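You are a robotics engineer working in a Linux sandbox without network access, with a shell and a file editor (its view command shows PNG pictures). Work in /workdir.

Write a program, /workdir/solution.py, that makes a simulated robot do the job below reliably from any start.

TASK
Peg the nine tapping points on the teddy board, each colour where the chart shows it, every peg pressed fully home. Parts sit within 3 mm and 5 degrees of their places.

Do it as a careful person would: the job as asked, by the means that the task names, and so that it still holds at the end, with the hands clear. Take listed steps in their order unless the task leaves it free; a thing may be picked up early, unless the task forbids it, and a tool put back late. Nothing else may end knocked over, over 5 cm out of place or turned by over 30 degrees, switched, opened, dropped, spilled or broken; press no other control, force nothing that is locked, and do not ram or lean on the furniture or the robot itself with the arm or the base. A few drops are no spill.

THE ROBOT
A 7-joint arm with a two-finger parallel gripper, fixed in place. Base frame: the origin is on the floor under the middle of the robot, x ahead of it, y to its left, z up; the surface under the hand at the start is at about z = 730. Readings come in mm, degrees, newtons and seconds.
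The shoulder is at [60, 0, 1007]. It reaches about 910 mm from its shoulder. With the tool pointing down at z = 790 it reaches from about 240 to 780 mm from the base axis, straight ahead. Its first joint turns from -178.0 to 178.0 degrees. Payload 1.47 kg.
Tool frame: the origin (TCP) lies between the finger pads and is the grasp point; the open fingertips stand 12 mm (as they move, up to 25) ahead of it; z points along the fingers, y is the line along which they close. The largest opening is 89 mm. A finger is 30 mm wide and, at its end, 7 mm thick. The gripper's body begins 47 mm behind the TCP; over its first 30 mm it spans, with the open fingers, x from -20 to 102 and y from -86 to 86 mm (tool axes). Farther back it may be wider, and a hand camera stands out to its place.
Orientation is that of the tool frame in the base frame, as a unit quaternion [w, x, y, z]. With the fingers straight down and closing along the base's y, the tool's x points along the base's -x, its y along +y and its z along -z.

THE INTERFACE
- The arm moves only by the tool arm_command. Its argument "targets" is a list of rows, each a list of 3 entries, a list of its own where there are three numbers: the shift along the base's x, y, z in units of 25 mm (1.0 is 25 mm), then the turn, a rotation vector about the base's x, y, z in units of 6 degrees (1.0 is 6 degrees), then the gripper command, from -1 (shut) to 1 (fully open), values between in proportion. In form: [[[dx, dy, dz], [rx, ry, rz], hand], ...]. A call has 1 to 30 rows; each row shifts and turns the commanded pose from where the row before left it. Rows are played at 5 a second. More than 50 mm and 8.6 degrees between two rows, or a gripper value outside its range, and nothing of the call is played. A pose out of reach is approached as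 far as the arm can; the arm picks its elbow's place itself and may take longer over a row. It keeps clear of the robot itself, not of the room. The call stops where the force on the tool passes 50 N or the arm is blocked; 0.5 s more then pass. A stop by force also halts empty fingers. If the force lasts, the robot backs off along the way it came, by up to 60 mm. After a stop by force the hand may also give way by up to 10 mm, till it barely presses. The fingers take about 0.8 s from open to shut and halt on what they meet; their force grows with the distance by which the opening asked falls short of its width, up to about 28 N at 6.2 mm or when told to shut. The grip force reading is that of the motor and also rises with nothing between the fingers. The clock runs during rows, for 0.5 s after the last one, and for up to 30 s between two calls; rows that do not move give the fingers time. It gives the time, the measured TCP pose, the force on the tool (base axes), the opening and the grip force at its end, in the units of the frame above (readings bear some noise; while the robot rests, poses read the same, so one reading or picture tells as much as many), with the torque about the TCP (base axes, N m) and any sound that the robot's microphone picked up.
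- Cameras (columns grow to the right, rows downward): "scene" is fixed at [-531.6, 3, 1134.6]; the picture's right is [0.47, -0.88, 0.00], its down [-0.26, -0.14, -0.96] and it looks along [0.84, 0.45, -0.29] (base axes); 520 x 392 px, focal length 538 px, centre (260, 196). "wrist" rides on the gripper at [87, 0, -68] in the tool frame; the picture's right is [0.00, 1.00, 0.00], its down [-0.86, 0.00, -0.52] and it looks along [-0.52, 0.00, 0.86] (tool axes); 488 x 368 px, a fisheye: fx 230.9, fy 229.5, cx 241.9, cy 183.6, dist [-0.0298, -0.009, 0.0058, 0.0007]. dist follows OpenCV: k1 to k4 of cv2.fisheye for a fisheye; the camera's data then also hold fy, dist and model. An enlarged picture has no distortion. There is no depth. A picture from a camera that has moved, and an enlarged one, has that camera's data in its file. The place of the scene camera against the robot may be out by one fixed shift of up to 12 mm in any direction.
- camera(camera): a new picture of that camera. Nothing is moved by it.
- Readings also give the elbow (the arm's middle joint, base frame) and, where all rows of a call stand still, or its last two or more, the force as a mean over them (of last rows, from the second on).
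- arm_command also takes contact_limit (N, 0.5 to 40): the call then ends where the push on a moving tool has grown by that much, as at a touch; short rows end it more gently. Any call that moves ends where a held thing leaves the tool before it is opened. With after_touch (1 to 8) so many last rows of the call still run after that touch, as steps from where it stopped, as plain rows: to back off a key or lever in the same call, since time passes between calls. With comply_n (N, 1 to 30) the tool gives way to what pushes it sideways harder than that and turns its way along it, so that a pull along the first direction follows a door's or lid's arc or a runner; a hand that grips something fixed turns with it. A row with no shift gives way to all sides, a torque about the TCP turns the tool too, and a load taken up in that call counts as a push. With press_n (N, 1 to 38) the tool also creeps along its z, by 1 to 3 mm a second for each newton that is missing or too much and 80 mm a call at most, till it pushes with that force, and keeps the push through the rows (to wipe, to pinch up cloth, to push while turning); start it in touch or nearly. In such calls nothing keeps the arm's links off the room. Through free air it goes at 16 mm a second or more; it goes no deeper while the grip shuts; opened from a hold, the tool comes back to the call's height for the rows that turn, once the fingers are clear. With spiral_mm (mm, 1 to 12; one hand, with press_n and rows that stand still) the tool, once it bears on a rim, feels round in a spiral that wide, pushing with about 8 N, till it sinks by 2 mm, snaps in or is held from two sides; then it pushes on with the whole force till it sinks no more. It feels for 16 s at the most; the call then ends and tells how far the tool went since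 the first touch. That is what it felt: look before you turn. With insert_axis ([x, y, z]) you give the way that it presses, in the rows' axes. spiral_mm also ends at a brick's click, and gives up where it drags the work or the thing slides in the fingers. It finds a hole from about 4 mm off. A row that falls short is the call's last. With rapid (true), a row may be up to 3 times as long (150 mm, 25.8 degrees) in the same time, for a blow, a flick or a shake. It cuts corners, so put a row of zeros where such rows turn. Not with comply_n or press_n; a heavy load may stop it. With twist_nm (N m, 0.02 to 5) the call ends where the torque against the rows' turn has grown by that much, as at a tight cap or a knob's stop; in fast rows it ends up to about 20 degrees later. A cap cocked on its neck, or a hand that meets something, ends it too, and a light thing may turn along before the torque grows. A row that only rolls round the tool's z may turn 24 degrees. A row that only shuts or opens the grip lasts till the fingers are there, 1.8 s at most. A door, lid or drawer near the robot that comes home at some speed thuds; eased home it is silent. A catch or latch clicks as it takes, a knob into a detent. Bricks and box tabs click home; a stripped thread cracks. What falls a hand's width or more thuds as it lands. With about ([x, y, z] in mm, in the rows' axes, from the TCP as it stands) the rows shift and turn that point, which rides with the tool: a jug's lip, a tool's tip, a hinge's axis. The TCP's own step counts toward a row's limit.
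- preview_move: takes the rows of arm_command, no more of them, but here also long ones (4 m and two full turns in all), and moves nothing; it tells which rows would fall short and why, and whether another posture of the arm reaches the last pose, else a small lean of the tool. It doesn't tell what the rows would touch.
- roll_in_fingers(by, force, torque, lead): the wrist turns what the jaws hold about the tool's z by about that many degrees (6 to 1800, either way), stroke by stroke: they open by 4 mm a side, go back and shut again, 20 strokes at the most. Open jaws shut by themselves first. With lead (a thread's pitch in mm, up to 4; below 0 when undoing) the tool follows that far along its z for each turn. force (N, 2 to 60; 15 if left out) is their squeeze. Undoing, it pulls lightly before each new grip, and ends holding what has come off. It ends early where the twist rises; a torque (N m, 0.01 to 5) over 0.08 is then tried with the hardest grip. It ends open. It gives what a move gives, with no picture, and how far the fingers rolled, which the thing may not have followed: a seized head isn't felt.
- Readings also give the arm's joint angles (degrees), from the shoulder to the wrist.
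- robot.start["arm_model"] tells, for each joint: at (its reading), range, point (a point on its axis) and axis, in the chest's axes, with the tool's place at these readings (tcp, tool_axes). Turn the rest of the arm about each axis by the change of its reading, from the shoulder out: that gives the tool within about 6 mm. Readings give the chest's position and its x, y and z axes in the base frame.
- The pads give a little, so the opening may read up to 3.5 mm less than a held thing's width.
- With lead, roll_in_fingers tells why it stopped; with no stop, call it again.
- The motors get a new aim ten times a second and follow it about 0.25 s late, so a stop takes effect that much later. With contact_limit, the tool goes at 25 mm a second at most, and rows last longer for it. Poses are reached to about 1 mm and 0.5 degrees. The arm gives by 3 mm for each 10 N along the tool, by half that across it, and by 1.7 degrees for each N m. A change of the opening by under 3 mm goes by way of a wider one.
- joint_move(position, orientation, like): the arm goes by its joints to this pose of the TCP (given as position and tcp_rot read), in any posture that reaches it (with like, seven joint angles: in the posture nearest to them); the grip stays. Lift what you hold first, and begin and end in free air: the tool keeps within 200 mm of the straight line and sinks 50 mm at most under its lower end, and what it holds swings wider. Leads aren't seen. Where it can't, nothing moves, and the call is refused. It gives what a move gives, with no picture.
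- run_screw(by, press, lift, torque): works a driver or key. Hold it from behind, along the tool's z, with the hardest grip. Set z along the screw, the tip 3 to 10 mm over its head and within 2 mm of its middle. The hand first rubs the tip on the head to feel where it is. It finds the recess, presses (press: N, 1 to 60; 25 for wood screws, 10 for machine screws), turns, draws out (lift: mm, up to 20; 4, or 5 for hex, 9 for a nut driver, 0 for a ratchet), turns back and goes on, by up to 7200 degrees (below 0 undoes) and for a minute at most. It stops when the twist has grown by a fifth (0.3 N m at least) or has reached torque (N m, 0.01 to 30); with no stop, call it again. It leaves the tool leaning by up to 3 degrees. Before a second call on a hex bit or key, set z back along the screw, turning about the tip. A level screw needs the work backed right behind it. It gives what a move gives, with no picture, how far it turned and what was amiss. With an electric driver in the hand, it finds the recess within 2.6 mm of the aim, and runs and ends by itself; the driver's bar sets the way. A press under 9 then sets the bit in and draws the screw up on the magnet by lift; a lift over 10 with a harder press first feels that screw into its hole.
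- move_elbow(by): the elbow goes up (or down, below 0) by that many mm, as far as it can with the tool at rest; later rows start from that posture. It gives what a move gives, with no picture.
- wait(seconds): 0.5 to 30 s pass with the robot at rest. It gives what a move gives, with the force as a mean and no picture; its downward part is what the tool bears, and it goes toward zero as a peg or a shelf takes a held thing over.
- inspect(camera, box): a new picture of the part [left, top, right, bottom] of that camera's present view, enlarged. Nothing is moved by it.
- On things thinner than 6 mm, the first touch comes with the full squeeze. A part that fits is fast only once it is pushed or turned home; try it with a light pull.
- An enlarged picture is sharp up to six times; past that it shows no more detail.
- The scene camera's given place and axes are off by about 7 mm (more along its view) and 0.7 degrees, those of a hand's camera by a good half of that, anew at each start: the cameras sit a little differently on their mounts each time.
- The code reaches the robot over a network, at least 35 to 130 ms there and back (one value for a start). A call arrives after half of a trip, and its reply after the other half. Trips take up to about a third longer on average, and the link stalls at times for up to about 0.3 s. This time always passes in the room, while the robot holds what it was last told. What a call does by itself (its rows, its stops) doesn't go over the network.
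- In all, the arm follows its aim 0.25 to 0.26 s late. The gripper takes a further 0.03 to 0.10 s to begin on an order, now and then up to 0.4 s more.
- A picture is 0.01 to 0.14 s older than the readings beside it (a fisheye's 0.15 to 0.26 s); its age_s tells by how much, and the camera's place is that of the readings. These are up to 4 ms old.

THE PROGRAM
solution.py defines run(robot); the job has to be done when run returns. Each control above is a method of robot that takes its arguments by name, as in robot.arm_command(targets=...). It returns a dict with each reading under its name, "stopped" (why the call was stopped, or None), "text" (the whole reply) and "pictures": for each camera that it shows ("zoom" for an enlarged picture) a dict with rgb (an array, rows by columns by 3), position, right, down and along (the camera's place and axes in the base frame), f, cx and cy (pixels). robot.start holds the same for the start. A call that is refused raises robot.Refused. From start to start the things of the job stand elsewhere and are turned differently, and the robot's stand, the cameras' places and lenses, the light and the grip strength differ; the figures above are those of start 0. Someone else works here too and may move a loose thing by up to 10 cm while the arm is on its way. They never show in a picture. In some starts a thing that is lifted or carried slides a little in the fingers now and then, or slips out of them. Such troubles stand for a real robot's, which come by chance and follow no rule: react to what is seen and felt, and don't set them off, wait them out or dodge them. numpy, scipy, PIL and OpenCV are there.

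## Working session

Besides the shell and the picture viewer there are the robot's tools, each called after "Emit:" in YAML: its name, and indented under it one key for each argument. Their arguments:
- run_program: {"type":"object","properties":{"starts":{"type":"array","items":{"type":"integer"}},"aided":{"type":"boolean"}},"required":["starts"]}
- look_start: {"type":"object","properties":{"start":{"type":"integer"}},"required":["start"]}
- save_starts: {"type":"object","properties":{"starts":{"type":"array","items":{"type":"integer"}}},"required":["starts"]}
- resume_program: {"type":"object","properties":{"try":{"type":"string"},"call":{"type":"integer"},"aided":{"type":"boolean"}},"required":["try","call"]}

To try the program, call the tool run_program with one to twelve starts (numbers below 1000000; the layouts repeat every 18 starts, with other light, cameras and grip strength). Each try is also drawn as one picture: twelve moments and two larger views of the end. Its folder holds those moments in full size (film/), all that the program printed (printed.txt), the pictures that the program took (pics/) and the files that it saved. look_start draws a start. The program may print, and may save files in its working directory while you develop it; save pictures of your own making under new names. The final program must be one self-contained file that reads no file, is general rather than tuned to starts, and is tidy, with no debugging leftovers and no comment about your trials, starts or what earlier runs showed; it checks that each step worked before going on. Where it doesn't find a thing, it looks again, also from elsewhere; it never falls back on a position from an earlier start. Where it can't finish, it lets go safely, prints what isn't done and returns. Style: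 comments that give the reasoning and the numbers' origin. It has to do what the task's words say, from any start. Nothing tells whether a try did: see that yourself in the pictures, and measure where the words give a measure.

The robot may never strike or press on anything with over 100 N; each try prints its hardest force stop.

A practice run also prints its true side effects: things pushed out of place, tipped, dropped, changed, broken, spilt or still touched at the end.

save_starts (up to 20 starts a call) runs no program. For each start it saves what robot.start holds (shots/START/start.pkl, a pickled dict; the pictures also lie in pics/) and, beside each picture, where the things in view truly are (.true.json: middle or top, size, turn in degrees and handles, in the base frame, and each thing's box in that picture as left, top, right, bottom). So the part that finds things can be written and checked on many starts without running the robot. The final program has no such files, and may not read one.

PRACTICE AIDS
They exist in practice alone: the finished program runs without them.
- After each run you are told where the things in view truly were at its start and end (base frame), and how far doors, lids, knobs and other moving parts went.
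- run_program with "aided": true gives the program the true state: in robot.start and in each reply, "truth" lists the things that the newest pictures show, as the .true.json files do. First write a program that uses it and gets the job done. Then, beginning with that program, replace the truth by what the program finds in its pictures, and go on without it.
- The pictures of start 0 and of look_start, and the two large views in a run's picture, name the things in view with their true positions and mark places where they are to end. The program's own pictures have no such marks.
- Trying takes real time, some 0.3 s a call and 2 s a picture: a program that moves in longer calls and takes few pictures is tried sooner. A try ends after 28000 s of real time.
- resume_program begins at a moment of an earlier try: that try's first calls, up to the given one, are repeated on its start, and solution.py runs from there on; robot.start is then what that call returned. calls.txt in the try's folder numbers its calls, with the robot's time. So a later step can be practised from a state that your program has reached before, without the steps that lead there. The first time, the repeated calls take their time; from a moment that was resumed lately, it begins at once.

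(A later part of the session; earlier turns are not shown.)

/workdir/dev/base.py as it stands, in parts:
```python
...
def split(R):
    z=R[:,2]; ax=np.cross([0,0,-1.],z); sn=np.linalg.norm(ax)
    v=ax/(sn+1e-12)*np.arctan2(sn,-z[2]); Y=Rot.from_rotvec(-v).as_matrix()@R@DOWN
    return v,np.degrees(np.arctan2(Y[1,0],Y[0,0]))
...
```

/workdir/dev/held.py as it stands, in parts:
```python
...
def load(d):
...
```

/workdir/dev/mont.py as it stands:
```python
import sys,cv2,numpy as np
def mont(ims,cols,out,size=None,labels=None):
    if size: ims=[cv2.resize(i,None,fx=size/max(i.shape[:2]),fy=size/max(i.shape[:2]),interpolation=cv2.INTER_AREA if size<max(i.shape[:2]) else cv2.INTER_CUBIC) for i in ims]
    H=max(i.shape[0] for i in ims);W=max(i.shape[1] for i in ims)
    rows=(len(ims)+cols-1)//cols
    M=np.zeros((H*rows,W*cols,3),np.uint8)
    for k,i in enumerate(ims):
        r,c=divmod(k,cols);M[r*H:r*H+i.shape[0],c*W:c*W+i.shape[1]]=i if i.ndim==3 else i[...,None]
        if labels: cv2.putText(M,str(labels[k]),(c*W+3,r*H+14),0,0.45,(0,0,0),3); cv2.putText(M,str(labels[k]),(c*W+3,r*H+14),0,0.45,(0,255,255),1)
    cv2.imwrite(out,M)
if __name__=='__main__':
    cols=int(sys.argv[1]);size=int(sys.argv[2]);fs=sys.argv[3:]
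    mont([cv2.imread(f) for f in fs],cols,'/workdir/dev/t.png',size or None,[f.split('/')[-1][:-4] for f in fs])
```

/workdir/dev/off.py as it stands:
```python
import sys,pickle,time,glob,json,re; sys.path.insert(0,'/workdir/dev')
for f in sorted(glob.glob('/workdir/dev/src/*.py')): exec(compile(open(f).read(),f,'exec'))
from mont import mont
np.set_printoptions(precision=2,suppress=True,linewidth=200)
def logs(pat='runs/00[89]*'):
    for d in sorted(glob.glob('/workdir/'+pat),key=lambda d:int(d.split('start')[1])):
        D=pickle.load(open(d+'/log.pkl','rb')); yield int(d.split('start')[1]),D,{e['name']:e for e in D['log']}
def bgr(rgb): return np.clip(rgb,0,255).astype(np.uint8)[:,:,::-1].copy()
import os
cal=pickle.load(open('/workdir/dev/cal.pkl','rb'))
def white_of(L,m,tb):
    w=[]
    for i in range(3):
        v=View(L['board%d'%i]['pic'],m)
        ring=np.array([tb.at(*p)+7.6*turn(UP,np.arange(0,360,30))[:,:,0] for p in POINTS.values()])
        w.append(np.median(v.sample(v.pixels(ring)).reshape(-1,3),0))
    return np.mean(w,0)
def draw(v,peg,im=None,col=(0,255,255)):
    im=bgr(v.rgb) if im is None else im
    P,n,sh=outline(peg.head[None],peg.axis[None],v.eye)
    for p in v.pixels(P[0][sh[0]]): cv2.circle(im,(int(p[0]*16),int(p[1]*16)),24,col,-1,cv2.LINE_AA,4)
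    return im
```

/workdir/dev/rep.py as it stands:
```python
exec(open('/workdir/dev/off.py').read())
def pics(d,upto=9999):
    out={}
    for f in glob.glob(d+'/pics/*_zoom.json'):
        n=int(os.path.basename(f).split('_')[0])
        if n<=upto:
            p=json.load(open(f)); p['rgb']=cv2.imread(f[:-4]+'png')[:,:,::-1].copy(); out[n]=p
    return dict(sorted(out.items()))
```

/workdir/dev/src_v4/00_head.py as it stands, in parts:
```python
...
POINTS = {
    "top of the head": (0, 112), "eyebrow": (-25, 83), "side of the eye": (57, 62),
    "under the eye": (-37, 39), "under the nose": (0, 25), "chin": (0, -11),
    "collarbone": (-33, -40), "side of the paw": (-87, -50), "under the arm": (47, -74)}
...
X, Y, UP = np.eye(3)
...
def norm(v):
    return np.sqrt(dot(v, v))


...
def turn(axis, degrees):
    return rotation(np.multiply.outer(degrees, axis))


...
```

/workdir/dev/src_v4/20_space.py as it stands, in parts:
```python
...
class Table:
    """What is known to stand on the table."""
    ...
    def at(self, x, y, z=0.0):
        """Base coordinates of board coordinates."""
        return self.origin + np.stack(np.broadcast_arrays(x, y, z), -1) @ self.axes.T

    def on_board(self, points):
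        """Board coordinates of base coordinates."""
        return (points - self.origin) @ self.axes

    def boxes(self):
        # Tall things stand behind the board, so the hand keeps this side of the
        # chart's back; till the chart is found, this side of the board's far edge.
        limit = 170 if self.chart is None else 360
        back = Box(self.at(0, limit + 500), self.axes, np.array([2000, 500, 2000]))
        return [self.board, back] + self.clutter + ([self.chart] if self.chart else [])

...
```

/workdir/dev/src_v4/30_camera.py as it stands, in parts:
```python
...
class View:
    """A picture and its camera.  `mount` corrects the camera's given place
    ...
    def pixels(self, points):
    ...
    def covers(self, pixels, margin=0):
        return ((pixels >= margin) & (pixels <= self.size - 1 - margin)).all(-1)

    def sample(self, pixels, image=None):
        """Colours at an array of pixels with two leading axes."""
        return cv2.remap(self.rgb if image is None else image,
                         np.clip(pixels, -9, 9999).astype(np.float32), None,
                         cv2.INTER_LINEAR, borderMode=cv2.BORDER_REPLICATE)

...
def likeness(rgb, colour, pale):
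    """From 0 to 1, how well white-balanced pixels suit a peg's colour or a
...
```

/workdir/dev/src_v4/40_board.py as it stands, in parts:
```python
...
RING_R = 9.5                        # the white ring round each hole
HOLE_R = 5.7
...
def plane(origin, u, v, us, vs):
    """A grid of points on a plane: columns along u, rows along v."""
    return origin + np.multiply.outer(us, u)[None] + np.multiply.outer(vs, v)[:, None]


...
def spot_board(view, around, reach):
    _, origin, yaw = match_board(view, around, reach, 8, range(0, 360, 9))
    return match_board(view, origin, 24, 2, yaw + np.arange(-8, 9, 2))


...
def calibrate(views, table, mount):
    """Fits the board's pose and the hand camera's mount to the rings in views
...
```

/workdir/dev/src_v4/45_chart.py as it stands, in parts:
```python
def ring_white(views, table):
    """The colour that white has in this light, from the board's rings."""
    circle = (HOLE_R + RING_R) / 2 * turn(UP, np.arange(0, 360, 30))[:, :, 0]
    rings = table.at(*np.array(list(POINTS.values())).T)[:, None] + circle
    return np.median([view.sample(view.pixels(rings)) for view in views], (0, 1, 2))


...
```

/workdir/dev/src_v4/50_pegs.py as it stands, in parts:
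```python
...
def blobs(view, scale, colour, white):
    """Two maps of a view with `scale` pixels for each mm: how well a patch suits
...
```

```bash
cd /workdir; export OMP_NUM_THREADS=1; cat > dev/t40.py <<'E'
exec(open('/workdir/dev/off.py').read())
def lp(f):
    p=json.load(open(f)); p['rgb']=cv2.imread(f[:-4]+'png')[:,:,::-1].copy(); return p
out={}
for d in sorted(glob.glob('/workdir/runs/01[2-8]*')):
    s=int(d.split('start')[1])
    if s in out: continue
    fs=sorted(glob.glob(d+'/pics/*.json'),key=lambda f:int(os.path.basename(f).split('_')[0]))
    w=[f for f in fs if 'wrist' in f and not os.path.basename(f).startswith('000')]
    z=[f for f in fs if 'zoom' in f][:3]
    if not w: print(d,'none'); continue
    v=View(lp(w[0])); ray=v.axes@[0,0,1.]; c=v.eye+ray*(757-v.eye[2])/ray[2]
    sc,o,y=spot_board(v,c,350); tb=Table(o,y); V=[View(lp(f)) for f in z]
    try: m=calibrate(V,tb,np.zeros(6))
    except Trouble as e: print(d,e); continue
    white=ring_white(V,tb)
    def col(pts): 
        P=tb.at(*np.array(pts,float).T)[None]
        return np.median([v.sample(v.pixels(P)) for v in V],(0,1,2))
    fur=col([(-50,70),(35,95),(45,25),(-50,15),(30,-25),(-45,-70),(15,-40),(-20,105),(20,85)])
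    tan=col([(-95,20),(95,20),(-90,-10),(90,-10),(-95,60),(95,60)])
    out[s]=(d,m,tb.origin,tb.yaw,white,fur,tan)
    print(s,white,fur,tan,fur/white,tan/white)
pickle.dump(out,open('/workdir/dev/light.pkl','wb'))
E
python3 dev/t40.py
```

```text
1 [232.37 230.04 203.38] [152.53 106.52  68.12] [213.44 190.05 141.13] [0.66 0.46 0.33] [0.92 0.83 0.69]
11 [190.59 193.59 178.54] [124.36  91.87  63.62] [171.74 158.18 121.25] [0.65 0.47 0.36] [0.9  0.82 0.68]
13 [193.81 183.67 158.12] [124.47  86.39  57.75] [176.81 151.08 106.24] [0.64 0.47 0.37] [0.91 0.82 0.67]
14 [168.75 160.   137.76] [112.    76.    49.25] [162.62 138.27  98.65] [0.66 0.48 0.36] [0.96 0.86 0.72]
16 [220.3  212.97 184.73] [142.    98.81  63.53] [200.22 174.82 126.05] [0.64 0.46 0.34] [0.91 0.82 0.68]
17 [214.99 205.25 177.59] [143.    96.84  62.11] [205.69 175.19 125.75] [0.67 0.47 0.35] [0.96 0.85 0.71]
10 [184.34 184.01 171.43] [116.08  85.89  58.95] [165.69 148.66 114.25] [0.63 0.47 0.34] [0.9  0.81 0.67]
12 [210.84 208.78 185.62] [137.29  99.76  63.69] [196.58 175.05 129.08] [0.65 0.48 0.34] [0.93 0.84 0.7 ]
15 [175.05 175.08 160.06] [110.22  80.59  56.3 ] [158.97 142.73 108.84] [0.63 0.46 0.35] [0.91 0.82 0.68]
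19 [178.73 173.13 155.62] [116.94  80.94  52.88] [169.61 148.03 110.17] [0.65 0.47 0.34] [0.95 0.86 0.71]
2 [182.16 187.73 178.59] [119.16  86.02  62.48] [170.56 158.18 126.46] [0.65 0.46 0.35] [0.94 0.84 0.71]
5 [245.4  229.51 191.42] [162.88 111.55  70.24] [232.22 194.92 138.45] [0.66 0.49 0.37] [0.95 0.85 0.72]
6 [203.8  195.09 171.58] [136.86  96.86  66.56] [189.21 162.73 117.96] [0.67 0.5  0.39] [0.93 0.83 0.69]
7 [207.38 198.99 170.64] [139.79  99.54  66.93] [200.3  173.65 125.66] [0.67 0.5  0.39] [0.97 0.87 0.74]
8 [189.93 186.57 163.38] [127.73  90.61  59.09] [174.2  154.26 112.88] [0.67 0.49 0.36] [0.92 0.83 0.69]
20 [233.53 217.23 185.4 ] [155.5  101.94  63.98] [220.1  183.38 130.49] [0.67 0.47 0.35] [0.94 0.84 0.7 ]
25 [201.96 192.69 173.7 ] [134.96  92.85  62.59] [189.89 163.13 123.02] [0.67 0.48 0.36] [0.94 0.85 0.71]
26 [208.25 206.47 185.56] [137.8   98.42  66.  ] [195.78 174.99 130.1 ] [0.66 0.48 0.36] [0.94 0.85 0.7 ]
33 [178.81 168.52 146.39] [116.66  80.66  54.96] [162.15 137.84  97.2 ] [0.65 0.48 0.38] [0.91 0.82 0.66]
21 [221.52 211.53 186.37] [147.84 101.32  67.99] [207.37 177.4  131.51] [0.67 0.48 0.36] [0.94 0.84 0.71]
22 [198.8  194.35 170.46] [131.97  94.47  61.37] [182.39 160.72 118.8 ] [0.66 0.49 0.36] [0.92 0.83 0.7 ]
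27 [183.42 174.4  152.63] [117.17  79.    50.09] [166.59 142.5  102.24] [0.64 0.45 0.33] [0.91 0.82 0.67]
100 [243.02 219.84 187.8 ] [161.75 101.55  63.91] [220.86 179.03 126.99] [0.67 0.46 0.34] [0.91 0.81 0.68]
101 [186.13 180.65 163.23] [120.12  85.59  58.23] [164.3  142.96 106.5 ] [0.65 0.47 0.36] [0.88 0.79 0.65]
102 [164.51 157.02 133.55] [104.19  71.64  48.  ] [150.86 129.09  89.03] [0.63 0.46 0.36] [0.92 0.82 0.67]
103 [178.46 179.86 166.49] [111.51  82.27  56.88] [170.69 155.46 119.98] [0.62 0.46 0.34] [0.96 0.86 0.72]
104 [238.53 240.51 217.16] [162.16 119.38  81.56] [219.94 200.42 153.34] [0.68 0.5  0.38] [0.92 0.83 0.71]
105 [168.89 158.69 138.44] [108.    74.7   50.98] [156.67 132.5   94.98] [0.64 0.47 0.37] [0.93 0.83 0.69]
106 [200.72 176.82 137.  ] [115.96  72.96  41.59] [167.35 133.15  85.71] [0.58 0.41 0.3 ] [0.83 0.75 0.63]
107 [173.9  166.1  141.57] [110.48  75.47  50.44] [167.51 143.59 100.59] [0.64 0.45 0.36] [0.96 0.86 0.71]
108 [183.76 182.76 162.2 ] [119.    84.    55.38] [167.41 150.34 108.46] [0.65 0.46 0.34] [0.91 0.82 0.67]
109 [232.35 224.53 201.34] [155.61 105.    70.75] [222.62 191.95 145.94] [0.67 0.47 0.35] [0.96 0.85 0.72]
110 [173.34 171.85 151.13] [112.15  78.67  52.46] [161.57 143.94 103.6 ] [0.65 0.46 0.35] [0.93 0.84 0.69]
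111 [179.06 162.79 136.5 ] [117.19  76.    46.26] [173.28 141.05  96.98] [0.65 0.47 0.34] [0.97 0.87 0.71]
112 [255.   255.   250.24] [214.81 155.45 102.09] [254.64 254.64 191.55] [0.84 0.61 0.41] [1.   1.   0.77]
113 [189.67 187.34 171.91] [126.24  91.79  64.93] [180.42 161.16 126.18] [0.67 0.49 0.38] [0.95 0.86 0.73]
114 [166.48 148.86 120.56] [107.72  63.39  33.93] [118.01  95.21  64.48] [0.65 0.43 0.28] [0.71 0.64 0.53]
115 [156.15 153.93 138.14] [103.88  73.27  51.69] [155.69 137.14 100.85] [0.67 0.48 0.37] [1.   0.89 0.73]
116 [223.05 218.61 191.34] [149.   105.31  71.12] [203.15 179.98 133.14] [0.67 0.48 0.37] [0.91 0.82 0.7 ]
117 [130.33 122.77 101.58] [83.24 56.1  34.  ] [120.86 101.38  68.29] [0.64 0.46 0.33] [0.93 0.83 0.67]
```

```bash
cd /workdir; export OMP_NUM_THREADS=1; python3 dev/t36.py; cp /tmp/m.png /tmp/m112.png
```

```text
[-0.26  1.19 -1.23 -0.17 -0.23 -0.28] [460.28 250.64 757.01] [255.   255.   250.24]
6
red [(np.float64(0.3), array([407.,  17., 754.]))]
orange [(np.float64(0.33), array([305., 407., 755.])), (np.float64(0.3), array([305., 407., 755.]))]
yellow [(np.float64(0.25), array([609.,  -8., 755.]))]
green [(np.float64(0.17), array([570., 423., 761.]))]
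blue [(np.float64(0.26), array([439., 386., 756.]))]
purple [(np.float64(0.26), array([560.,  22., 755.]))]
pink [(np.float64(0.12), array([463.,  -8., 754.]))]
white [(np.float64(0.24), array([ 90., -46., 749.])), (np.float64(0.24), array([ 90., -46., 749.])), (np.float64(0.19), array([463., 475., 754.]))]
black [(np.float64(0.27), array([653., 419., 754.]))]
pink 369 0.14 [ 0.6  0.6 -0.4] [1.   0.99 1.02]
pink 371 0.06 [ 0.4  0.1 -0.4] [0.87 0.56 0.66]
pink 378 0.12 [ 0.5  0.3 -0.7] [0.9  0.59 0.68]
pink 380 0.06 [ 0.3 -0.1  0.1] [0.86 0.55 0.65]
pink 409 0.12 [0.5 1.2 0.3] [0.72 0.43 0.52]
pink 411 0.09 [ 0.5  0.6 -0.5] [0.78 0.47 0.58]
pink 439 0.15 [-0.2 -0.1  0.1] [0.61 0.38 0.47]
pink 443 0.09 [0.4 0.7 0.1] [0.84 0.52 0.62]
pink 832 0.09 [ 0.4  1.  -0. ] [0.88 0.57 0.66]
pink 834 0.11 [ 0.5  0.7 -0.2] [0.78 0.47 0.58]
pink 948 0.16 [-0.2  0.8 -0.7] [1.   0.85 0.95]
pink 950 0.09 [ 0.2  0.6 -0.5] [0.84 0.51 0.63]
pink 980 0.05 [ 0.5  0.5 -0.5] [0.58 0.37 0.45]
pink 982 0.09 [ 0.5 -0.2 -0.5] [1.   1.   1.02]
white 66 0.17 [-0.7  1.2 -0.7] [1.   1.   1.01]
white 71 0.09 [ 0.3  0.6 -0. ] [1.   1.   1.02]
```

View /tmp/m112.png

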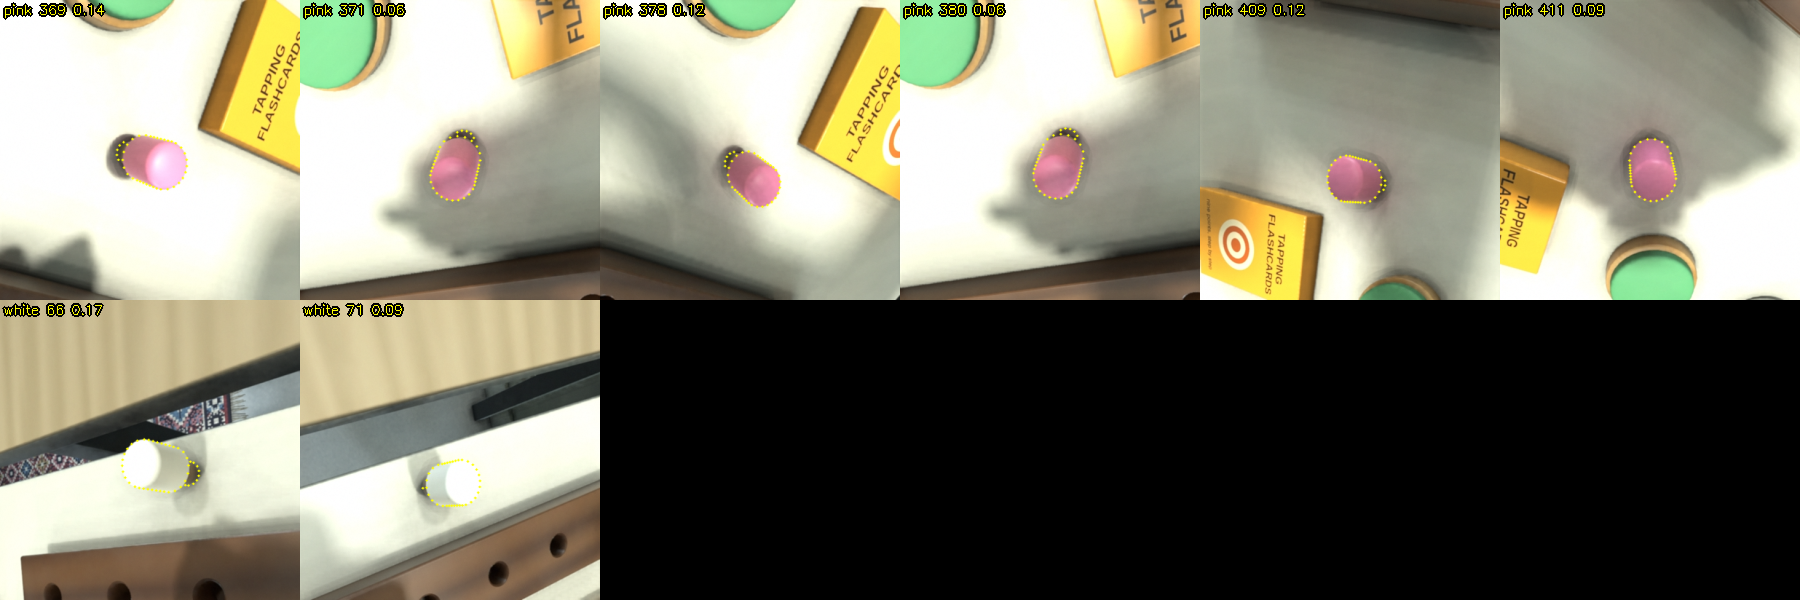

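```bash
cd /workdir; export OMP_NUM_THREADS=1; grep -n "white" dev/src/*.py | grep -v '"white"' ; cat > dev/t41.py <<'E'
exec(open('/workdir/dev/off.py').read())
def lp(f):
    p=json.load(open(f)); p['rgb']=cv2.imread(f[:-4]+'png')[:,:,::-1].copy(); return p
R=[]
for s,(d,m,o,y,white,fur,tan) in pickle.load(open('/workdir/dev/light.pkl','rb')).items():
    fs=sorted(glob.glob(d+'/pics/*zoom.json'),key=lambda f:int(os.path.basename(f).split('_')[0]))[:3]
    V=[View(lp(f),m) for f in fs]; tb=Table(o,y)
    def ring(r):
        circle = r * turn(UP, np.arange(0, 360, 30))[:, :, 0]
        rings = tb.at(*np.array(list(POINTS.values())).T)[:, None] + circle
        return np.median([view.sample(view.pixels(rings)) for view in V], (0, 1, 2))
    if s!=112: R.append([ring(r)/ring(7.6) for r in (13,15,17)])
    else: print([ring(r) for r in (13,15,17)])
R=np.array(R); print(np.median(R,0).round(3).tolist(),R.std(0).round(3).tolist())
E
python3 dev/t41.py
```

```text
dev/src/00_head.py:3:The hand camera is calibrated on the board's white rings, the chart is read,
dev/src/20_space.py:56:        self.white = None           # the colour of the board's rings in the hand camera
dev/src/30_camera.py:69:# Colours against the white of the board's rings, scaled to their largest part.
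dev/src/30_camera.py:74:DARK = 0.36                         # black is darker than this part of white
dev/src/30_camera.py:78:    """From 0 to 1, how well white-balanced pixels suit a peg's colour or a
dev/src/40_board.py:7:RING_R = 9.5                        # the white ring round each hole
dev/src/40_board.py:68:    hole in its white ring; None if it shows none."""
dev/src/45_chart.py:1:def ring_white(views, table):
dev/src/45_chart.py:2:    """The colour that white has in this light, from the board's rings."""
dev/src/45_chart.py:39:    dots = np.median(view.sample(pixels), 1) / table.white
dev/src/45_chart.py:53:    browns = [np.float32(likeness(cv2.GaussianBlur(view.rgb, (0, 0), 1) / table.white, "strip", 0.6))
dev/src/45_chart.py:90:        rgb = view.sample(pixels) / table.white
dev/src/50_pegs.py:44:        self.rgb = cv2.GaussianBlur(view.rgb, (0, 0), 0.8) / np.float32(table.white)
dev/src/50_pegs.py:141:def blobs(view, scale, colour, white):
dev/src/50_pegs.py:145:    rgb = cv2.resize(view.rgb, None, fx=shrink, fy=shrink, interpolation=cv2.INTER_AREA) / np.float32(white)
dev/src/50_pegs.py:173:            sums += covered[..., None] * view.sample(pixels, blobs(view, scale, colour, table.white))
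dev/src/50_pegs.py:196:        # Of a white peg, the lit top makes the blob.
dev/src/70_job.py:4:HOVER = 13.0        # from this height the hand camera sees the stem's end against the white ring
dev/src/70_job.py:130:        table.white = ring_white(views, table)
[array([214.78, 154.88, 104.06], dtype=float32), array([215.26, 155.19, 103.49], dtype=float32), array([215.36, 156.44, 105.65], dtype=float32)]
[[0.6579999923706055, 0.4749999940395355, 0.36399999260902405], [0.6589999794960022, 0.4779999852180481, 0.3659999966621399], [0.6629999876022339, 0.48100000619888306, 0.3709999918937683]] [[0.013000000268220901, 0.014000000432133675, 0.019999999552965164], [0.013000000268220901, 0.014000000432133675, 0.019999999552965164], [0.012000000104308128, 0.014000000432133675, 0.019999999552965164]]
```

```bash
cd /workdir; export OMP_NUM_THREADS=1; python3 - <<'E'
import re
def sub(f,a,b):
    f='/workdir/dev/src/'+f; s=open(f).read(); assert s.count(a)==1,(f,a,s.count(a)); open(f,'w').write(s.replace(a,b))
sub('20_space.py','''    def boxes(self):
''','''    def balance(self, rgb):
        """Colours of the hand camera as parts of white.  All three end at the
        same level, so that what is overexposed takes on no tint."""
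        return np.float32(np.minimum(rgb / self.white, 255 / self.white.max()))

    def boxes(self):
''')
sub('45_chart.py','''    """The colour that white has in this light, from the board's rings."""
    circle = (HOLE_R + RING_R) / 2 * turn(UP, np.arange(0, 360, 30))[:, :, 0]
    rings = table.at(*np.array(list(POINTS.values())).T)[:, None] + circle
    return np.median([view.sample(view.pixels(rings)) for view in views], (0, 1, 2))
''','''    """The colour that white has in this light, from the board's rings.  Where
    these are overexposed, the fur round them tells it."""
    holes = table.at(*np.array(list(POINTS.values())).T)[:, None]
    circle = turn(UP, np.arange(0, 360, 30))[:, :, 0]
    white, fur = (np.median([view.sample(view.pixels(holes + radius * circle)) for view in views], (0, 1, 2))
                  for radius in ((HOLE_R + RING_R) / 2, RING_R + 4))
    return fur / FUR if white.max() > 250 else white
''')
sub('45_chart.py','dots = np.median(view.sample(pixels), 1) / table.white','dots = table.balance(np.median(view.sample(pixels), 1))')
sub('45_chart.py','''    browns = [np.float32(likeness(cv2.GaussianBlur(view.rgb, (0, 0), 1) / table.white, "strip", 0.6))
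              for view in views]
''','''    browns = [likeness(table.balance(cv2.GaussianBlur(view.rgb, (0, 0), 1)), "strip", 0.6) for view in views]
''')
sub('45_chart.py','rgb = view.sample(pixels) / table.white','rgb = table.balance(view.sample(pixels))')
sub('50_pegs.py','cv2.GaussianBlur(view.rgb, (0, 0), 0.8) / np.float32(table.white)','table.balance(cv2.GaussianBlur(view.rgb, (0, 0), 0.8))')
sub('50_pegs.py','def blobs(view, scale, colour, white):','def blobs(view, scale, colour, table):')
sub('50_pegs.py','cv2.resize(view.rgb, None, fx=shrink, fy=shrink, interpolation=cv2.INTER_AREA) / np.float32(white)','table.balance(cv2.resize(view.rgb, None, fx=shrink, fy=shrink, interpolation=cv2.INTER_AREA))')
sub('50_pegs.py','blobs(view, scale, colour, table.white)','blobs(view, scale, colour, table)')
sub('30_camera.py','''DARK = 0.36 ''','''FUR = (0.66, 0.475, 0.36)           # the bear's fur, not scaled
DARK = 0.36 ''')
E
python3 - <<'E'
exec(open('/workdir/dev/off.py').read())
print(likeness(np.float32(np.ones((2,2,3))),'strip',0.6).dtype, np.__version__)
E
python3 dev/t36.py
```

```text
float32 2.3.5
[-0.26  1.19 -1.23 -0.17 -0.23 -0.28] [460.28 250.64 757.01] [325.77 327.06 288.58]
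6
red [(np.float64(0.3), array([407.,  17., 754.]))]
orange [(np.float64(0.33), array([305., 407., 755.])), (np.float64(0.31), array([305., 407., 755.]))]
yellow [(np.float64(0.27), array([609.,  -8., 755.]))]
green [(np.float64(0.19), array([570., 423., 761.]))]
blue [(np.float64(0.22), array([439., 386., 756.]))]
purple [(np.float64(0.32), array([560.,  22., 755.]))]
pink [(np.float64(0.14), array([463.,  -8., 755.]))]
white [(np.float64(0.22), array([ 88., -47., 749.])), (np.float64(0.22), array([ 90., -47., 749.])), (np.float64(0.2), array([463., 475., 755.]))]
black [(np.float64(0.32), array([653., 419., 754.]))]
pink 369 0.2 [0.9 0.7 0. ] [0.78 0.78 0.88]
pink 371 0.16 [ 0.4 -0.   0.5] [0.68 0.44 0.57]
pink 378 0.24 [ 0.8  0.2 -0.3] [0.7  0.46 0.59]
pink 380 0.16 [ 0.2 -0.3  0.9] [0.67 0.43 0.56]
pink 409 0.18 [ 0.   1.1 -0.6] [0.56 0.34 0.45]
pink 411 0.14 [ 0.5  0.6 -0.4] [0.61 0.37 0.51]
pink 439 0.23 [ 0.6  0.3 -0.8] [0.48 0.29 0.4 ]
pink 443 0.14 [ 0.2  0.7 -0.3] [0.66 0.41 0.54]
pink 832 0.16 [0.7 1.  0.4] [0.69 0.44 0.58]
pink 834 0.17 [ 0.5  0.6 -0.3] [0.61 0.36 0.5 ]
pink 948 0.2 [-0.2  0.8 -0.8] [0.78 0.66 0.82]
pink 950 0.15 [ 0.2  0.6 -0.6] [0.66 0.39 0.55]
pink 980 0.13 [0.3 0.1 0.3] [0.45 0.29 0.39]
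pink 982 0.18 [ 0.5 -0.  -0.2] [0.78 0.78 0.88]
white 66 0.17 [-0.   0.9  0.1] [0.78 0.78 0.88]
white 71 0.01 [-1.1  1.2 -2.7] [0.78 0.78 0.88]
```

```bash
cd /workdir; head -12 runs/018_start112/calls.txt | cut -c1-400; cat dev/odd.sh; grep -c . runs/018_start112/calls.txt; sed -n 40,64p runs/018_start112/calls.txt | cut -c1-250
```

```text
1 1.7 s joint_move
2 6.2 s arm_command
3 6.3 s camera
4 8.2 s arm_command
5 8.2 s inspect
6 11.7 s arm_command
7 11.7 s inspect
8 15.3 s arm_command
9 15.4 s inspect
10 17.9 s arm_command
11 18.0 s inspect
12 21.2 s arm_command
for d in $@; do echo $d; grep -E 'fit_held|TROUBLE in (peg_in|locate|recover)|joint_move|move_board|track_board|= enter \(np.False|shove|set_aside|press_again|put_down|out of reach' $d/log.txt | python3 -c "
import sys
for l in sys.stdin:
    if 'fit_held' in l:
        a=eval(l.split('fit_held')[1])
        if max(map(abs,a[2]))<2.5 and a[3]<4: continue
    print('   ',l.strip()[:170])"; done
1070
40 82.8 s arm_command
41 82.8 s inspect
42 89.8 s arm_command
43 96.4 s arm_command
44 97.8 s arm_command
45 97.8 s inspect
46 100.0 s arm_command
47 100.1 s inspect
48 106.7 s arm_command
49 111.3 s arm_command
50 111.3 s inspect
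51 116.6 s arm_command
52 116.6 s inspect
53 120.6 s arm_command
54 123.2 s joint_move
55 126.8 s arm_command
56 126.9 s inspect
57 134.6 s arm_command
58 136.0 s arm_command
59 140.4 s arm_command
60 141.4 s joint_move
61 148.2 s arm_command
62 151.4 s arm_command
63 152.2 s arm_command
64 156.6 s arm_command
```

View /workdir/shots/112/pics/000_scene.png

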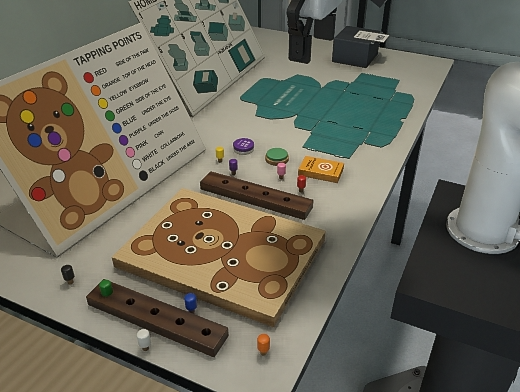

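```bash
cd /workdir; export OMP_NUM_THREADS=1; cat > dev/t42.py <<'E'
exec(open('/workdir/dev/held.py').read())
for d in sorted(glob.glob('/workdir/runs/01[2-8]*')):
    st=json.load(open(d+'/pics/000_wrist.json'))
    s=int(d.split('start')[1])
    sh=None
    if os.path.exists(d+'/log.txt'):
        P=np.array([eval(re.search(r'-> (\[[^\]]*\])',l)[1]) for l in open(d+'/log.txt') if '-> [' in l])
        r=norm((P-[60,0,0])*[1,1,0]); i=np.argsort(r)[:3]
        print(s,r[i].round(0),P[i[0]], sum('robot' in l for l in open(d+'/log.txt')))
E
python3 dev/t42.py; grep -h "robot" runs/*/log.txt | cut -c1-260 | head -30; python3 - <<'E'
import pickle,glob,numpy as np
for s in range(18):
    S=pickle.load(open('/workdir/shots/%d/start.pkl'%s,'rb'))
    import json
    T={t['name']:t for f in glob.glob('/workdir/shots/%d/pics/*.true.json'%s) for t in (lambda j:j if isinstance(j,list) else j['things'])(json.load(open(f)))}
    sh=np.array(S['chest position'])+np.array(S['arm_model']['point'][1])@np.array(S['chest axes'])
    pg=[np.hypot(*(np.array(t['centre'])-sh)[:2]) for n,t in T.items() if n.endswith(' peg')]
    print(s,sh.round(0),S['position'],round(np.hypot(*(np.array(S['position'])-sh)[:2])),np.round(sorted(pg)))
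E
```

```text
   #733 t1172 7 [-11.4, -3.4, 0.7]  -> [263.7, 243.1, 975.4] F [0.5, 0.2, -0.9] gap 24.8  out of reach, approached as far as the arm can: row 4 (row 4: the arm would meet the robot's body; short by 2.0 mm and 6.0 degrees)
   #1177 t1848 8 [-75.0, -133.6, -40.3]  -> [-36.5, 300.5, 949.3] F [1.0, 0.1, -0.2] gap 24.8  out of reach, approached as far as the arm can: row 5 (row 5: the arm would meet the robot's body; short by 27.0 mm and 7.0 degrees)
   #1178 t1849 4 [-25.6, -45.5, -13.6]  -> [-36.4, 300.6, 949.2] F [0.4, 0.3, 0.0] gap 24.8  out of reach, approached as far as the arm can: row 1 (row 1: the arm would meet the robot's body; short by 28.0 mm and 7.0 degrees)
   #1531 t2384 9 [-65.9, -135.9, -42.8]  -> [-42.8, 293.0, 948.0] F [0.2, 0.0, 0.2] gap 24.8  out of reach, approached as far as the arm can: row 6 (row 6: the arm would meet the robot's body; short by 23.0 mm and 6.0 degrees)
   #1532 t2385 4 [-19.3, -38.0, -12.3]  -> [-42.7, 293.3, 948.0] F [-0.7, 0.1, -0.1] gap 24.8  out of reach, approached as far as the arm can: row 1 (row 1: the arm would meet the robot's body; short by 23.0 mm and 6.0 degrees)
   #81 t153 8 [-41.7, -65.1, -10.1]  -> [9.9, 260.6, 845.2] F [-0.4, 0.5, 0.5] gap 24.9  out of reach, approached as far as the arm can: row 5 (row 5: the arm would meet the robot's body; short by 7.0 mm and 3.0 degrees)
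   #82 t153 4 [-10.8, -17.7, -2.6]  -> [10.2, 260.8, 845.2] F [-0.4, 0.1, -0.1] gap 24.9  out of reach, approached as far as the arm can: row 1 (row 1: the arm would meet the robot's body; short by 11.0 mm and 4.0 degrees)
   #220 t355 13 [-90.8, -79.2, -42.2]  -> [-26.3, 328.8, 815.3] F [0.2, -0.4, 0.0] gap 24.7  out of reach, approached as far as the arm can: row 10 (row 10: the arm would meet the robot's body; short by 12.0 mm and 5.0 degrees)
   #221 t356 4 [-16.5, -12.3, -8.3]  -> [-26.2, 329.0, 815.3] F [-0.6, 0.3, -0.3] gap 24.7  out of reach, approached as far as the arm can: row 1 (row 1: the arm would meet the robot's body; short by 11.0 mm and 6.0 degrees)
   #224 t361 11 [-59.6, -138.3, -34.6]  -> [-32.3, 326.1, 946.7] F [-0.8, 0.4, -0.3] gap 24.7  out of reach, approached as far as the arm can: row 8 (row 8: the arm would meet the robot's body; short by 9.0 mm and 3.0 degrees)
   #225 t362 4 [-11.5, -22.4, -4.9]  -> [-32.1, 326.2, 946.9] F [0.3, -0.6, 0.4] gap 24.7  out of reach, approached as far as the arm can: row 1 (row 1: the arm would meet the robot's body; short by 12.0 mm and 4.0 degrees)
   #280 t445 10 [-21.6, -95.8, -26.3]  -> [-50.6, 494.6, 816.2] F [0.0, 0.1, 0.5] gap 24.9  out of reach, approached as far as the arm can: row 6 (row 6: the arm would meet the robot's body; short by 10.0 mm and 4.0 degrees)
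   #306 t516 13 [-54.4, -138.6, -38.1]  -> [-88.7, 329.3, 946.6] F [0.5, 0.3, 0.2] gap 24.8  out of reach, approached as far as the arm can: row 10 (row 10: the arm would meet the robot's body; short by 14.0 mm and 5.0 degrees)
   #309 t527 12 [-395.8, -147.7, -15.0]  -> [-28.7, 331.2, 942.9] F [-0.1, 0.3, -0.1] gap 24.8  out of reach, approached as far as the arm can: row 9 (row 9: the arm would meet the robot's body; short by 32.0 mm and 3.0 degrees)
   #330 t565 11 [-64.5, -71.2, -57.0]  -> [-9.2, 314.8, 786.8] F [-0.4, 0.1, 0.3] gap 24.8  out of reach, approached as far as the arm can: row 9 (row 9: the arm would meet the robot's body; short by 13.0 mm and 6.0 degrees)
   #469 t818 13 [-57.1, -140.7, -34.2]  -> [-48.3, 316.2, 949.4] F [-0.9, -1.7, 0.3] gap 25.0  out of reach, approached as far as the arm can: row 9 (row 9: the arm would meet the robot's body; short by 7.0 mm and 3.0 degrees)
   #472 t828 12 [-396.7, -144.3, -18.7]  -> [6.2, 307.3, 947.5] F [0.1, -0.1, -1.2] gap 25.0  out of reach, approached as far as the arm can: row 9 (row 9: the arm would meet the robot's body; short by 29.0 mm and 2.0 degrees)
   #726 t1224 11 [-94.8, -161.4, -80.6]  -> [-63.9, 322.5, 926.8] F [0.6, -0.2, -0.7] gap 24.4  out of reach, approached as far as the arm can: row 6 (row 6: the arm would meet the robot's body; short by 12.0 mm and 3.0 degrees)
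   #729 t1234 13 [-442.0, -169.9, -60.1]  -> [34.3, 313.5, 919.1] F [-0.2, -0.6, -0.4] gap 24.4  out of reach, approached as far as the arm can: row 8 (row 8: the arm would meet the robot's body; short by 21.0 mm and 2.0 degrees)
   #219 t335 13 [-89.0, -79.1, -43.6]  -> [-28.1, 327.3, 811.4] F [0.2, -0.2, 0.3] gap 24.7  out of reach, approached as far as the arm can: row 10 (row 10: the arm would meet the robot's body; short by 7.0 mm and 4.0 degrees)
0 [  60.   -0. 1007.] [-92.1, 359.6, 1037.8] 391 [342. 387. 450. 540. 650. 683. 701. 739. 817.]
1 [  60.    0. 1007.] [320.1, 258.5, 986.1] 367 [489. 539. 566. 573. 593. 640. 644. 673. 836.]
2 [  60.   -0. 1007.] [244.3, 271.5, 977.4] 328 [479. 480. 547. 579. 619. 641. 659. 702. 832.]
3 [  60.   -0. 1007.] [421.4, 328.0, 1034.8] 488 [316. 411. 433. 541. 556. 595. 625. 658. 772.]
4 [  60.    0. 1007.] [391.3, 17.4, 1065.8] 332 [348. 402. 474. 500. 540. 549. 621. 662. 726.]
5 [  60.    0. 1007.] [209.4, 296.6, 1004.5] 332 [295. 334. 417. 485. 631. 647. 709. 715. 754.]
6 [  60.   -0. 1007.] [453.2, 201.2, 1082.2] 442 [407. 441. 520. 560. 666. 679. 721. 784. 820.]
7 [  60.   -0. 1007.] [399.4, 142.8, 1084.8] 368 [390. 399. 457. 509. 652. 662. 700. 728. 775.]
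8 [  60.   -0. 1007.] [11.2, 365.1, 984.5] 368 [335. 547. 571. 674. 704. 707. 750. 762. 791.]
9 [  60.   -0. 1007.] [239.2, 446.5, 1026.8] 481 [299. 328. 457. 529. 635. 664. 681. 721. 751.]
10 [  60.    0. 1007.] [458.7, -63.2, 1002.6] 404 [302. 348. 406. 438. 545. 654. 664. 669. 791.]
11 [  60.   -0. 1007.] [-116.0, 450.5, 1015.9] 484 [395. 420. 565. 605. 647. 719. 756. 804. 805.]
12 [  60.   -0. 1007.] [82.2, 455.6, 1062.1] 456 [359. 473. 561. 663. 680. 702. 762. 804.]
13 [  60.   -0. 1007.] [72.5, 402.8, 1051.7] 403 [364. 375. 379. 455. 520. 586. 702. 763. 786.]
14 [  60.    0. 1007.] [-141.2, 371.3, 977.3] 422 [349. 497. 529. 572. 573. 674. 718. 810. 824.]
15 [  60.   -0. 1007.] [435.7, 144.1, 1017.9] 403 [395. 584. 639. 681. 698. 713. 740. 740. 781.]
16 [  60.    0. 1007.] [65.5, 398.3, 1000.7] 398 [307. 364. 483. 551. 565. 636. 729. 742. 771.]
17 [  60.   -0. 1007.] [416.5, 229.7, 1048.6] 424 [328. 389. 482. 579. 632. 638. 678. 733. 761.]Traceback (most recent call last):
  File "/workdir/dev/t42.py", line 1, in <module>
    exec(open('/workdir/dev/held.py').read())
    ~~~~^^^^^^^^^^^^^^^^^^^^^^^^^^^^^^^^^^^^^
  File "<string>", line 37, in <module>
IndexError: list index out of range
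```

```bash
cd /workdir; export OMP_NUM_THREADS=1; sed -i 's#dev/held.py#dev/off.py#' dev/t42.py; python3 dev/t42.py; cat runs/018_start112/printed.txt | uniq -c; grep -c "robot's body" runs/*/log.txt | grep -v ':0'
```

```text
1 [375. 389. 406.] [ 434.8    0.6 1095.7] 0
11 [335. 369. 378.] [215.8 297.  817.7] 0
13 [347. 355. 363.] [209.7 313.1 975.6] 0
14 [317. 349. 349.] [287.9 220.8 941. ] 0
16 [294. 300. 308.] [145.7 280.8 852.8] 0
17 [267. 320. 323.] [239.7 197.9 809.4] 0
10 [262. 277. 291.] [ 148.8 -246.3  823.8] 0
12 [347. 351. 355.] [213.1 311.4 974.5] 0
15 [331. 354. 377.] [322.4 201.8 939.8] 0
19 [375. 376. 389.] [433.9  21.2 941. ] 0
2 [348. 357. 363.] [211.7 313.3 974.6] 0
5 [298. 298. 298.] [ 97.5 295.5 787.2] 0
6 [342. 344. 376.] [258.7 278.6 808.8] 0
7 [356. 363. 389.] [340.7 219.3 974.8] 0
8 [316. 335. 335.] [285.6 221.7 943. ] 0
20 [349. 350. 353.] [212.  314.1 975.5] 0
25 [357. 364. 368.] [340.3 220.4 974.4] 0
26 [318. 334. 335.] [287.9 221.1 939.9] 0
33 [322. 329. 332.] [231.7 272.8 812.7] 0
19 [374. 375. 376.] [433.6  22.9 941.1] 0
20 [327. 329. 329.] [ 83.2 325.8 979.1] 0
26 [279. 312. 316.] [338.1 -19.7 830.6] 3
33 [312. 315. 318.] [  6.2 307.3 947.5] 4
19 [375. 377. 392.] [434.3  23.4 940.9] 0
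21 [310. 316. 316.] [240.7 252.4 974.8] 1
22 [105. 112. 114.] [125.8 -82.1 826.8] 0
27 [250. 292. 299.] [187.3 215.5 843.8] 0
      1 no view of the field at (297, -370): the arm fell short of its pose
      1 white: the peg was not found
      1 pink: the peg was not found
      1 white: the peg was not found
      1 no view of the field at (-170, -110): the arm fell short of its pose
      1 no view of the field at (-170, 110): the arm fell short of its pose
      1 no view of the field at (10, 170): the arm fell short of its pose
      1 no view of the field at (200, 110): the arm fell short of its pose
      1 no view of the field at (200, -110): the arm fell short of its pose
      1 no view of the field at (10, -170): the arm fell short of its pose
      1 no view of the field at (0, 0): the arm fell short of its pose
      1 no view of the field at (-330, -100): the arm fell short of its pose
      1 no view of the field at (-330, 120): the arm fell short of its pose
      1 no view of the field at (340, 170): the arm fell short of its pose
      1 no view of the field at (370, 0): the arm fell short of its pose
      1 no view of the field at (340, -150): the arm fell short of its pose
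      1 pink: the peg was not found
      1 no view of the field at (-170, -110): the arm fell short of its pose
      1 no view of the field at (-170, 110): the arm fell short of its pose
      1 no view of the field at (10, 170): the arm fell short of its pose
      1 no view of the field at (200, 110): the arm fell short of its pose
      1 no view of the field at (200, -110): the arm fell short of its pose
      1 no view of the field at (10, -170): the arm fell short of its pose
      1 no view of the field at (0, 0): the arm fell short of its pose
      1 no view of the field at (-330, -100): the arm fell short of its pose
      1 no view of the field at (-330, 120): the arm fell short of its pose
      1 no view of the field at (340, 170): the arm fell short of its pose
      1 no view of the field at (370, 0): the arm fell short of its pose
      1 no view of the field at (340, -150): the arm fell short of its pose
      1 white: the peg was not found
      1 no view of the field at (-170, -110): the arm fell short of its pose
      1 no view of the field at (-170, 110): the arm fell short of its pose
      1 no view of the field at (10, 170): the arm fell short of its pose
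      1 no view of the field at (200, 110): the arm fell short of its pose
      1 no view of the field at (200, -110): the arm fell short of its pose
      1 no view of the field at (10, -170): the arm fell short of its pose
      1 no view of the field at (0, 0): the arm fell short of its pose
      1 no view of the field at (-330, -100): the arm fell short of its pose
      1 no view of the field at (-330, 120): the arm fell short of its pose
      1 no view of the field at (340, 170): the arm fell short of its pose
      1 no view of the field at (370, 0): the arm fell short of its pose
      1 no view of the field at (340, -150): the arm fell short of its pose
      1 pink: the peg was not found
      1 no view of the field at (-170, -110): the arm fell short of its pose
      1 no view of the field at (-170, 110): the arm fell short of its pose
      1 no view of the field at (10, 170): the arm fell short of its pose
      1 no view of the field at (200, 110): the arm fell short of its pose
      1 no view of the field at (200, -110): the arm fell short of its pose
      1 no view of the field at (10, -170): the arm fell short of its pose
      1 no view of the field at (0, 0): the arm fell short of its pose
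      1 no view of the field at (-330, -100): the arm fell short of its pose
      1 no view of the field at (-330, 120): the arm fell short of its pose
      1 no view of the field at (340, 170): the arm fell short of its pose
      1 no view of the field at (370, 0): the arm fell short of its pose
      1 no view of the field at (340, -150): the arm fell short of its pose
      1 white: the peg was not found
      1 no view of the field at (-170, -110): the arm fell short of its pose
      1 no view of the field at (-170, 110): the arm fell short of its pose
      1 no view of the field at (10, 170): the arm fell short of its pose
      1 no view of the field at (200, 110): the arm fell short of its pose
      1 no view of the field at (200, -110): the arm fell short of its pose
      1 no view of the field at (10, -170): the arm fell short of its pose
      1 no view of the field at (0, 0): the arm fell short of its pose
      1 no view of the field at (-330, -100): the arm fell short of its pose
      1 no view of the field at (-330, 120): the arm fell short of its pose
      1 no view of the field at (340, 170): the arm fell short of its pose
      1 no view of the field at (370, 0): the arm fell short of its pose
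      1 no view of the field at (340, -150): the arm fell short of its pose
      1 pink: the peg was not found
      1 no view of the field at (-170, -110): the arm fell short of its pose
      1 no view of the field at (-170, 110): the arm fell short of its pose
      1 no view of the field at (10, 170): the arm fell short of its pose
      1 no view of the field at (200, 110): the arm fell short of its pose
      1 no view of the field at (200, -110): the arm fell short of its pose
      1 no view of the field at (10, -170): the arm fell short of its pose
      1 no view of the field at (0, 0): the arm fell short of its pose
      1 no view of the field at (-330, -100): the arm fell short of its pose
      1 no view of the field at (-330, 120): the arm fell short of its pose
      1 no view of the field at (340, 170): the arm fell short of its pose
      1 no view of the field at (370, 0): the arm fell short of its pose
      1 no view of the field at (340, -150): the arm fell short of its pose
      1 white: the peg was not found
      1 no view of the field at (-170, -110): the arm fell short of its pose
      1 no view of the field at (-170, 110): the arm fell short of its pose
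      1 no view of the field at (10, 170): the arm fell short of its pose
      1 no view of the field at (200, 110): the arm fell short of its pose
      1 no view of the field at (200, -110): the arm fell short of its pose
      1 no view of the field at (10, -170): the arm fell short of its pose
      1 no view of the field at (0, 0): the arm fell short of its pose
      1 no view of the field at (-330, -100): the arm fell short of its pose
      1 no view of the field at (-330, 120): the arm fell short of its pose
      1 no view of the field at (340, 170): the arm fell short of its pose
      1 no view of the field at (370, 0): the arm fell short of its pose
      1 no view of the field at (340, -150): the arm fell short of its pose
      1 pink: the peg was not found
      1 no view of the field at (-170, -110): the arm fell short of its pose
      1 no view of the field at (-170, 110): the arm fell short of its pose
      1 no view of the field at (10, 170): the arm fell short of its pose
      1 no view of the field at (200, 110): the arm fell short of its pose
      1 no view of the field at (200, -110): the arm fell short of its pose
      1 no view of the field at (10, -170): the arm fell short of its pose
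      1 no view of the field at (0, 0): the arm fell short of its pose
      1 no view of the field at (-330, -100): the arm fell short of its pose
      1 no view of the field at (-330, 120): the arm fell short of its pose
      1 no view of the field at (340, 170): the arm fell short of its pose
      1 no view of the field at (370, 0): the arm fell short of its pose
      1 no view of the field at (340, -150): the arm fell short of its pose
      1 white: the peg was not found
      1 no view of the field at (-170, -110): the arm fell short of its pose
      1 no view of the field at (-170, 110): the arm fell short of its pose
      1 no view of the field at (10, 170): the arm fell short of its pose
      1 no view of the field at (200, 110): the arm fell short of its pose
      1 no view of the field at (200, -110): the arm fell short of its pose
      1 no view of the field at (10, -170): the arm fell short of its pose
      1 no view of the field at (0, 0): the arm fell short of its pose
      1 no view of the field at (-330, -100): the arm fell short of its pose
      1 no view of the field at (-330, 120): the arm fell short of its pose
      1 no view of the field at (340, 170): the arm fell short of its pose
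      1 no view of the field at (370, 0): the arm fell short of its pose
      1 pink: the peg was not found
      1 white: the peg was not found
      1 pink: the peg was not found
      1 white: the peg was not found
      1 no view of the field at (-170, -110): the arm fell short of its pose
      1 no view of the field at (-170, 110): the arm fell short of its pose
      1 no view of the field at (10, 170): the arm fell short of its pose
      1 no view of the field at (200, 110): the arm fell short of its pose
      1 no view of the field at (200, -110): the arm fell short of its pose
      1 no view of the field at (10, -170): the arm fell short of its pose
      1 no view of the field at (0, 0): the arm fell short of its pose
      1 no view of the field at (-330, -100): the arm fell short of its pose
      1 no view of the field at (-330, 120): the arm fell short of its pose
      1 no view of the field at (340, 170): the arm fell short of its pose
      1 no view of the field at (370, 0): the arm fell short of its pose
      1 no view of the field at (340, -150): the arm fell short of its pose
      1 pink: the peg was not found
      1 no view of the field at (-170, -110): the arm fell short of its pose
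      1 no view of the field at (-170, 110): the arm fell short of its pose
      1 no view of the field at (10, 170): the arm fell short of its pose
      1 no view of the field at (200, 110): the arm fell short of its pose
      1 no view of the field at (200, -110): the arm fell short of its pose
      1 no view of the field at (10, -170): the arm fell short of its pose
      1 no view of the field at (0, 0): the arm fell short of its pose
      1 no view of the field at (-330, -100): the arm fell short of its pose
      1 no view of the field at (-330, 120): the arm fell short of its pose
      1 no view of the field at (340, 170): the arm fell short of its pose
      1 no view of the field at (370, 0): the arm fell short of its pose
      1 no view of the field at (340, -150): the arm fell short of its pose
      1 white: the peg was not found
      3 the arm fell short of its pose
      1 not done: pink, white
runs/010_start4/log.txt:1
runs/010_start9/log.txt:4
runs/011_start3/log.txt:7
runs/015_start26/log.txt:3
runs/015_start33/log.txt:4
runs/016_start21/log.txt:1
```

```bash
cd /workdir; export OMP_NUM_THREADS=1; python3 - <<'E'
exec(open('/workdir/dev/off.py').read())
ims=[];lab=[]
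for s in range(18):
    S=pickle.load(open('/workdir/shots/%d/start.pkl'%s,'rb'))
    T={t['name']:t for f in glob.glob('/workdir/shots/%d/pics/*.true.json'%s) for t in (lambda j:j if isinstance(j,list) else j['things'])(json.load(open(f)))}
    if s==0: print(list(T)); print([t for n,t in T.items() if 'board' in n])
    b=[t for n,t in T.items() if 'board' in n][0]
    v=View(S['pictures']['scene']); sc,o,y=spot_board(v,np.array([*b['centre'][:2],757.]),60); tb=Table(o,y)
    pg=np.array([tb.on_board(np.array(t['centre'])) for n,t in T.items() if n.endswith(' peg')])
    print(s,round(sc,2),y,tb.on_board(np.array([60,0,757.]))[:2].round(0),pg.min(0).round(0),pg.max(0).round(0))
    pts=plane(tb.at(0,0,-27),tb.axes[:,0],tb.axes[:,1],np.arange(-560,561,4.),np.arange(400,-500,-4.))
    im=bgr(v.sample(v.pixels(pts))*v.covers(v.pixels(pts))[...,None]); 
    for yy in (-230,-260): cv2.line(im,(0,(400-yy)//4),(20,(400-yy)//4),(0,0,255)); cv2.line(im,(260,(400-yy)//4),(280,(400-yy)//4),(0,0,255));cv2.line(im,(130,(400-yy)//4),(150,(400-yy)//4),(0,0,255))
    ims.append(im); lab.append(s)
mont(ims,6,'/tmp/m.png',None,lab)
E
```

```text
['teddy board', 'red peg', 'orange peg', 'yellow peg', 'green peg', 'blue peg', 'purple peg', 'pink peg', 'white peg', 'black peg', 'peg strip']
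[{'name': 'teddy board', 'centre': [250.0, 510.0, 743.0], 'size': [220.0, 300.0, 27.0], 'yaw': 0.0, 'tilt': 0, 'foot_top_z': [730.0, 757.0], 'box': [110, 214, 280, 297]}]
0 0.62 0 [-184. -520.] [-217. -179.   -9.] [270. 178.  -9.]
1 0.76 270 [ 112. -642.] [-213. -156.   -9.] [269. 158.  -4.]
2 0.73 0 [-332. -448.] [-214. -169.   -9.] [205. 197.  -9.]
3 0.75 2 [-190. -454.] [-212. -137.  -18.] [264. 171.  -9.]
4 0.77 270 [ 228. -410.] [-245. -165.   -9.] [237. 183.  -3.]
5 0.55 0 [-208. -448.] [-230. -155.   -9.] [235. 183.  -4.]
6 0.74 0 [-292. -504.] [-229. -125.   -9.] [259. 196.  -9.]
7 0.62 315 [ -61. -584.] [-230. -198.   -9.] [233. 137.  -9.]
8 0.75 2 [-266. -509.] [-218. -183.   -9.] [238. 174.  -4.]
9 0.6 0 [-294. -468.] [-234. -179.   -9.] [248. 170.  -9.]
10 0.57 270 [-478. -332.] [-246. -155.   -9.] [209. 116.  -3.]
11 0.72 0 [-282. -584.] [-216. -195.  -18.] [255. 156.  -9.]
12 0.68 0 [-336. -478.] [-214. -173.   -9.] [250. 185.  -9.]
13 0.67 0 [-332. -486.] [-213. -214.  -10.] [257. 125.  -9.]
14 0.67 2 [-220. -519.] [-180. -203.  -18.] [300. 195.  -9.]
15 0.69 2 [-292. -477.] [-204. -106.   -9.] [254. 195.  -9.]
16 0.68 0 [-288. -460.] [-254. -169.  -19.] [238. 192.  -9.]
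17 0.73 0 [-288. -462.] [-226. -179.  -18.] [253. 173.  -9.]
```

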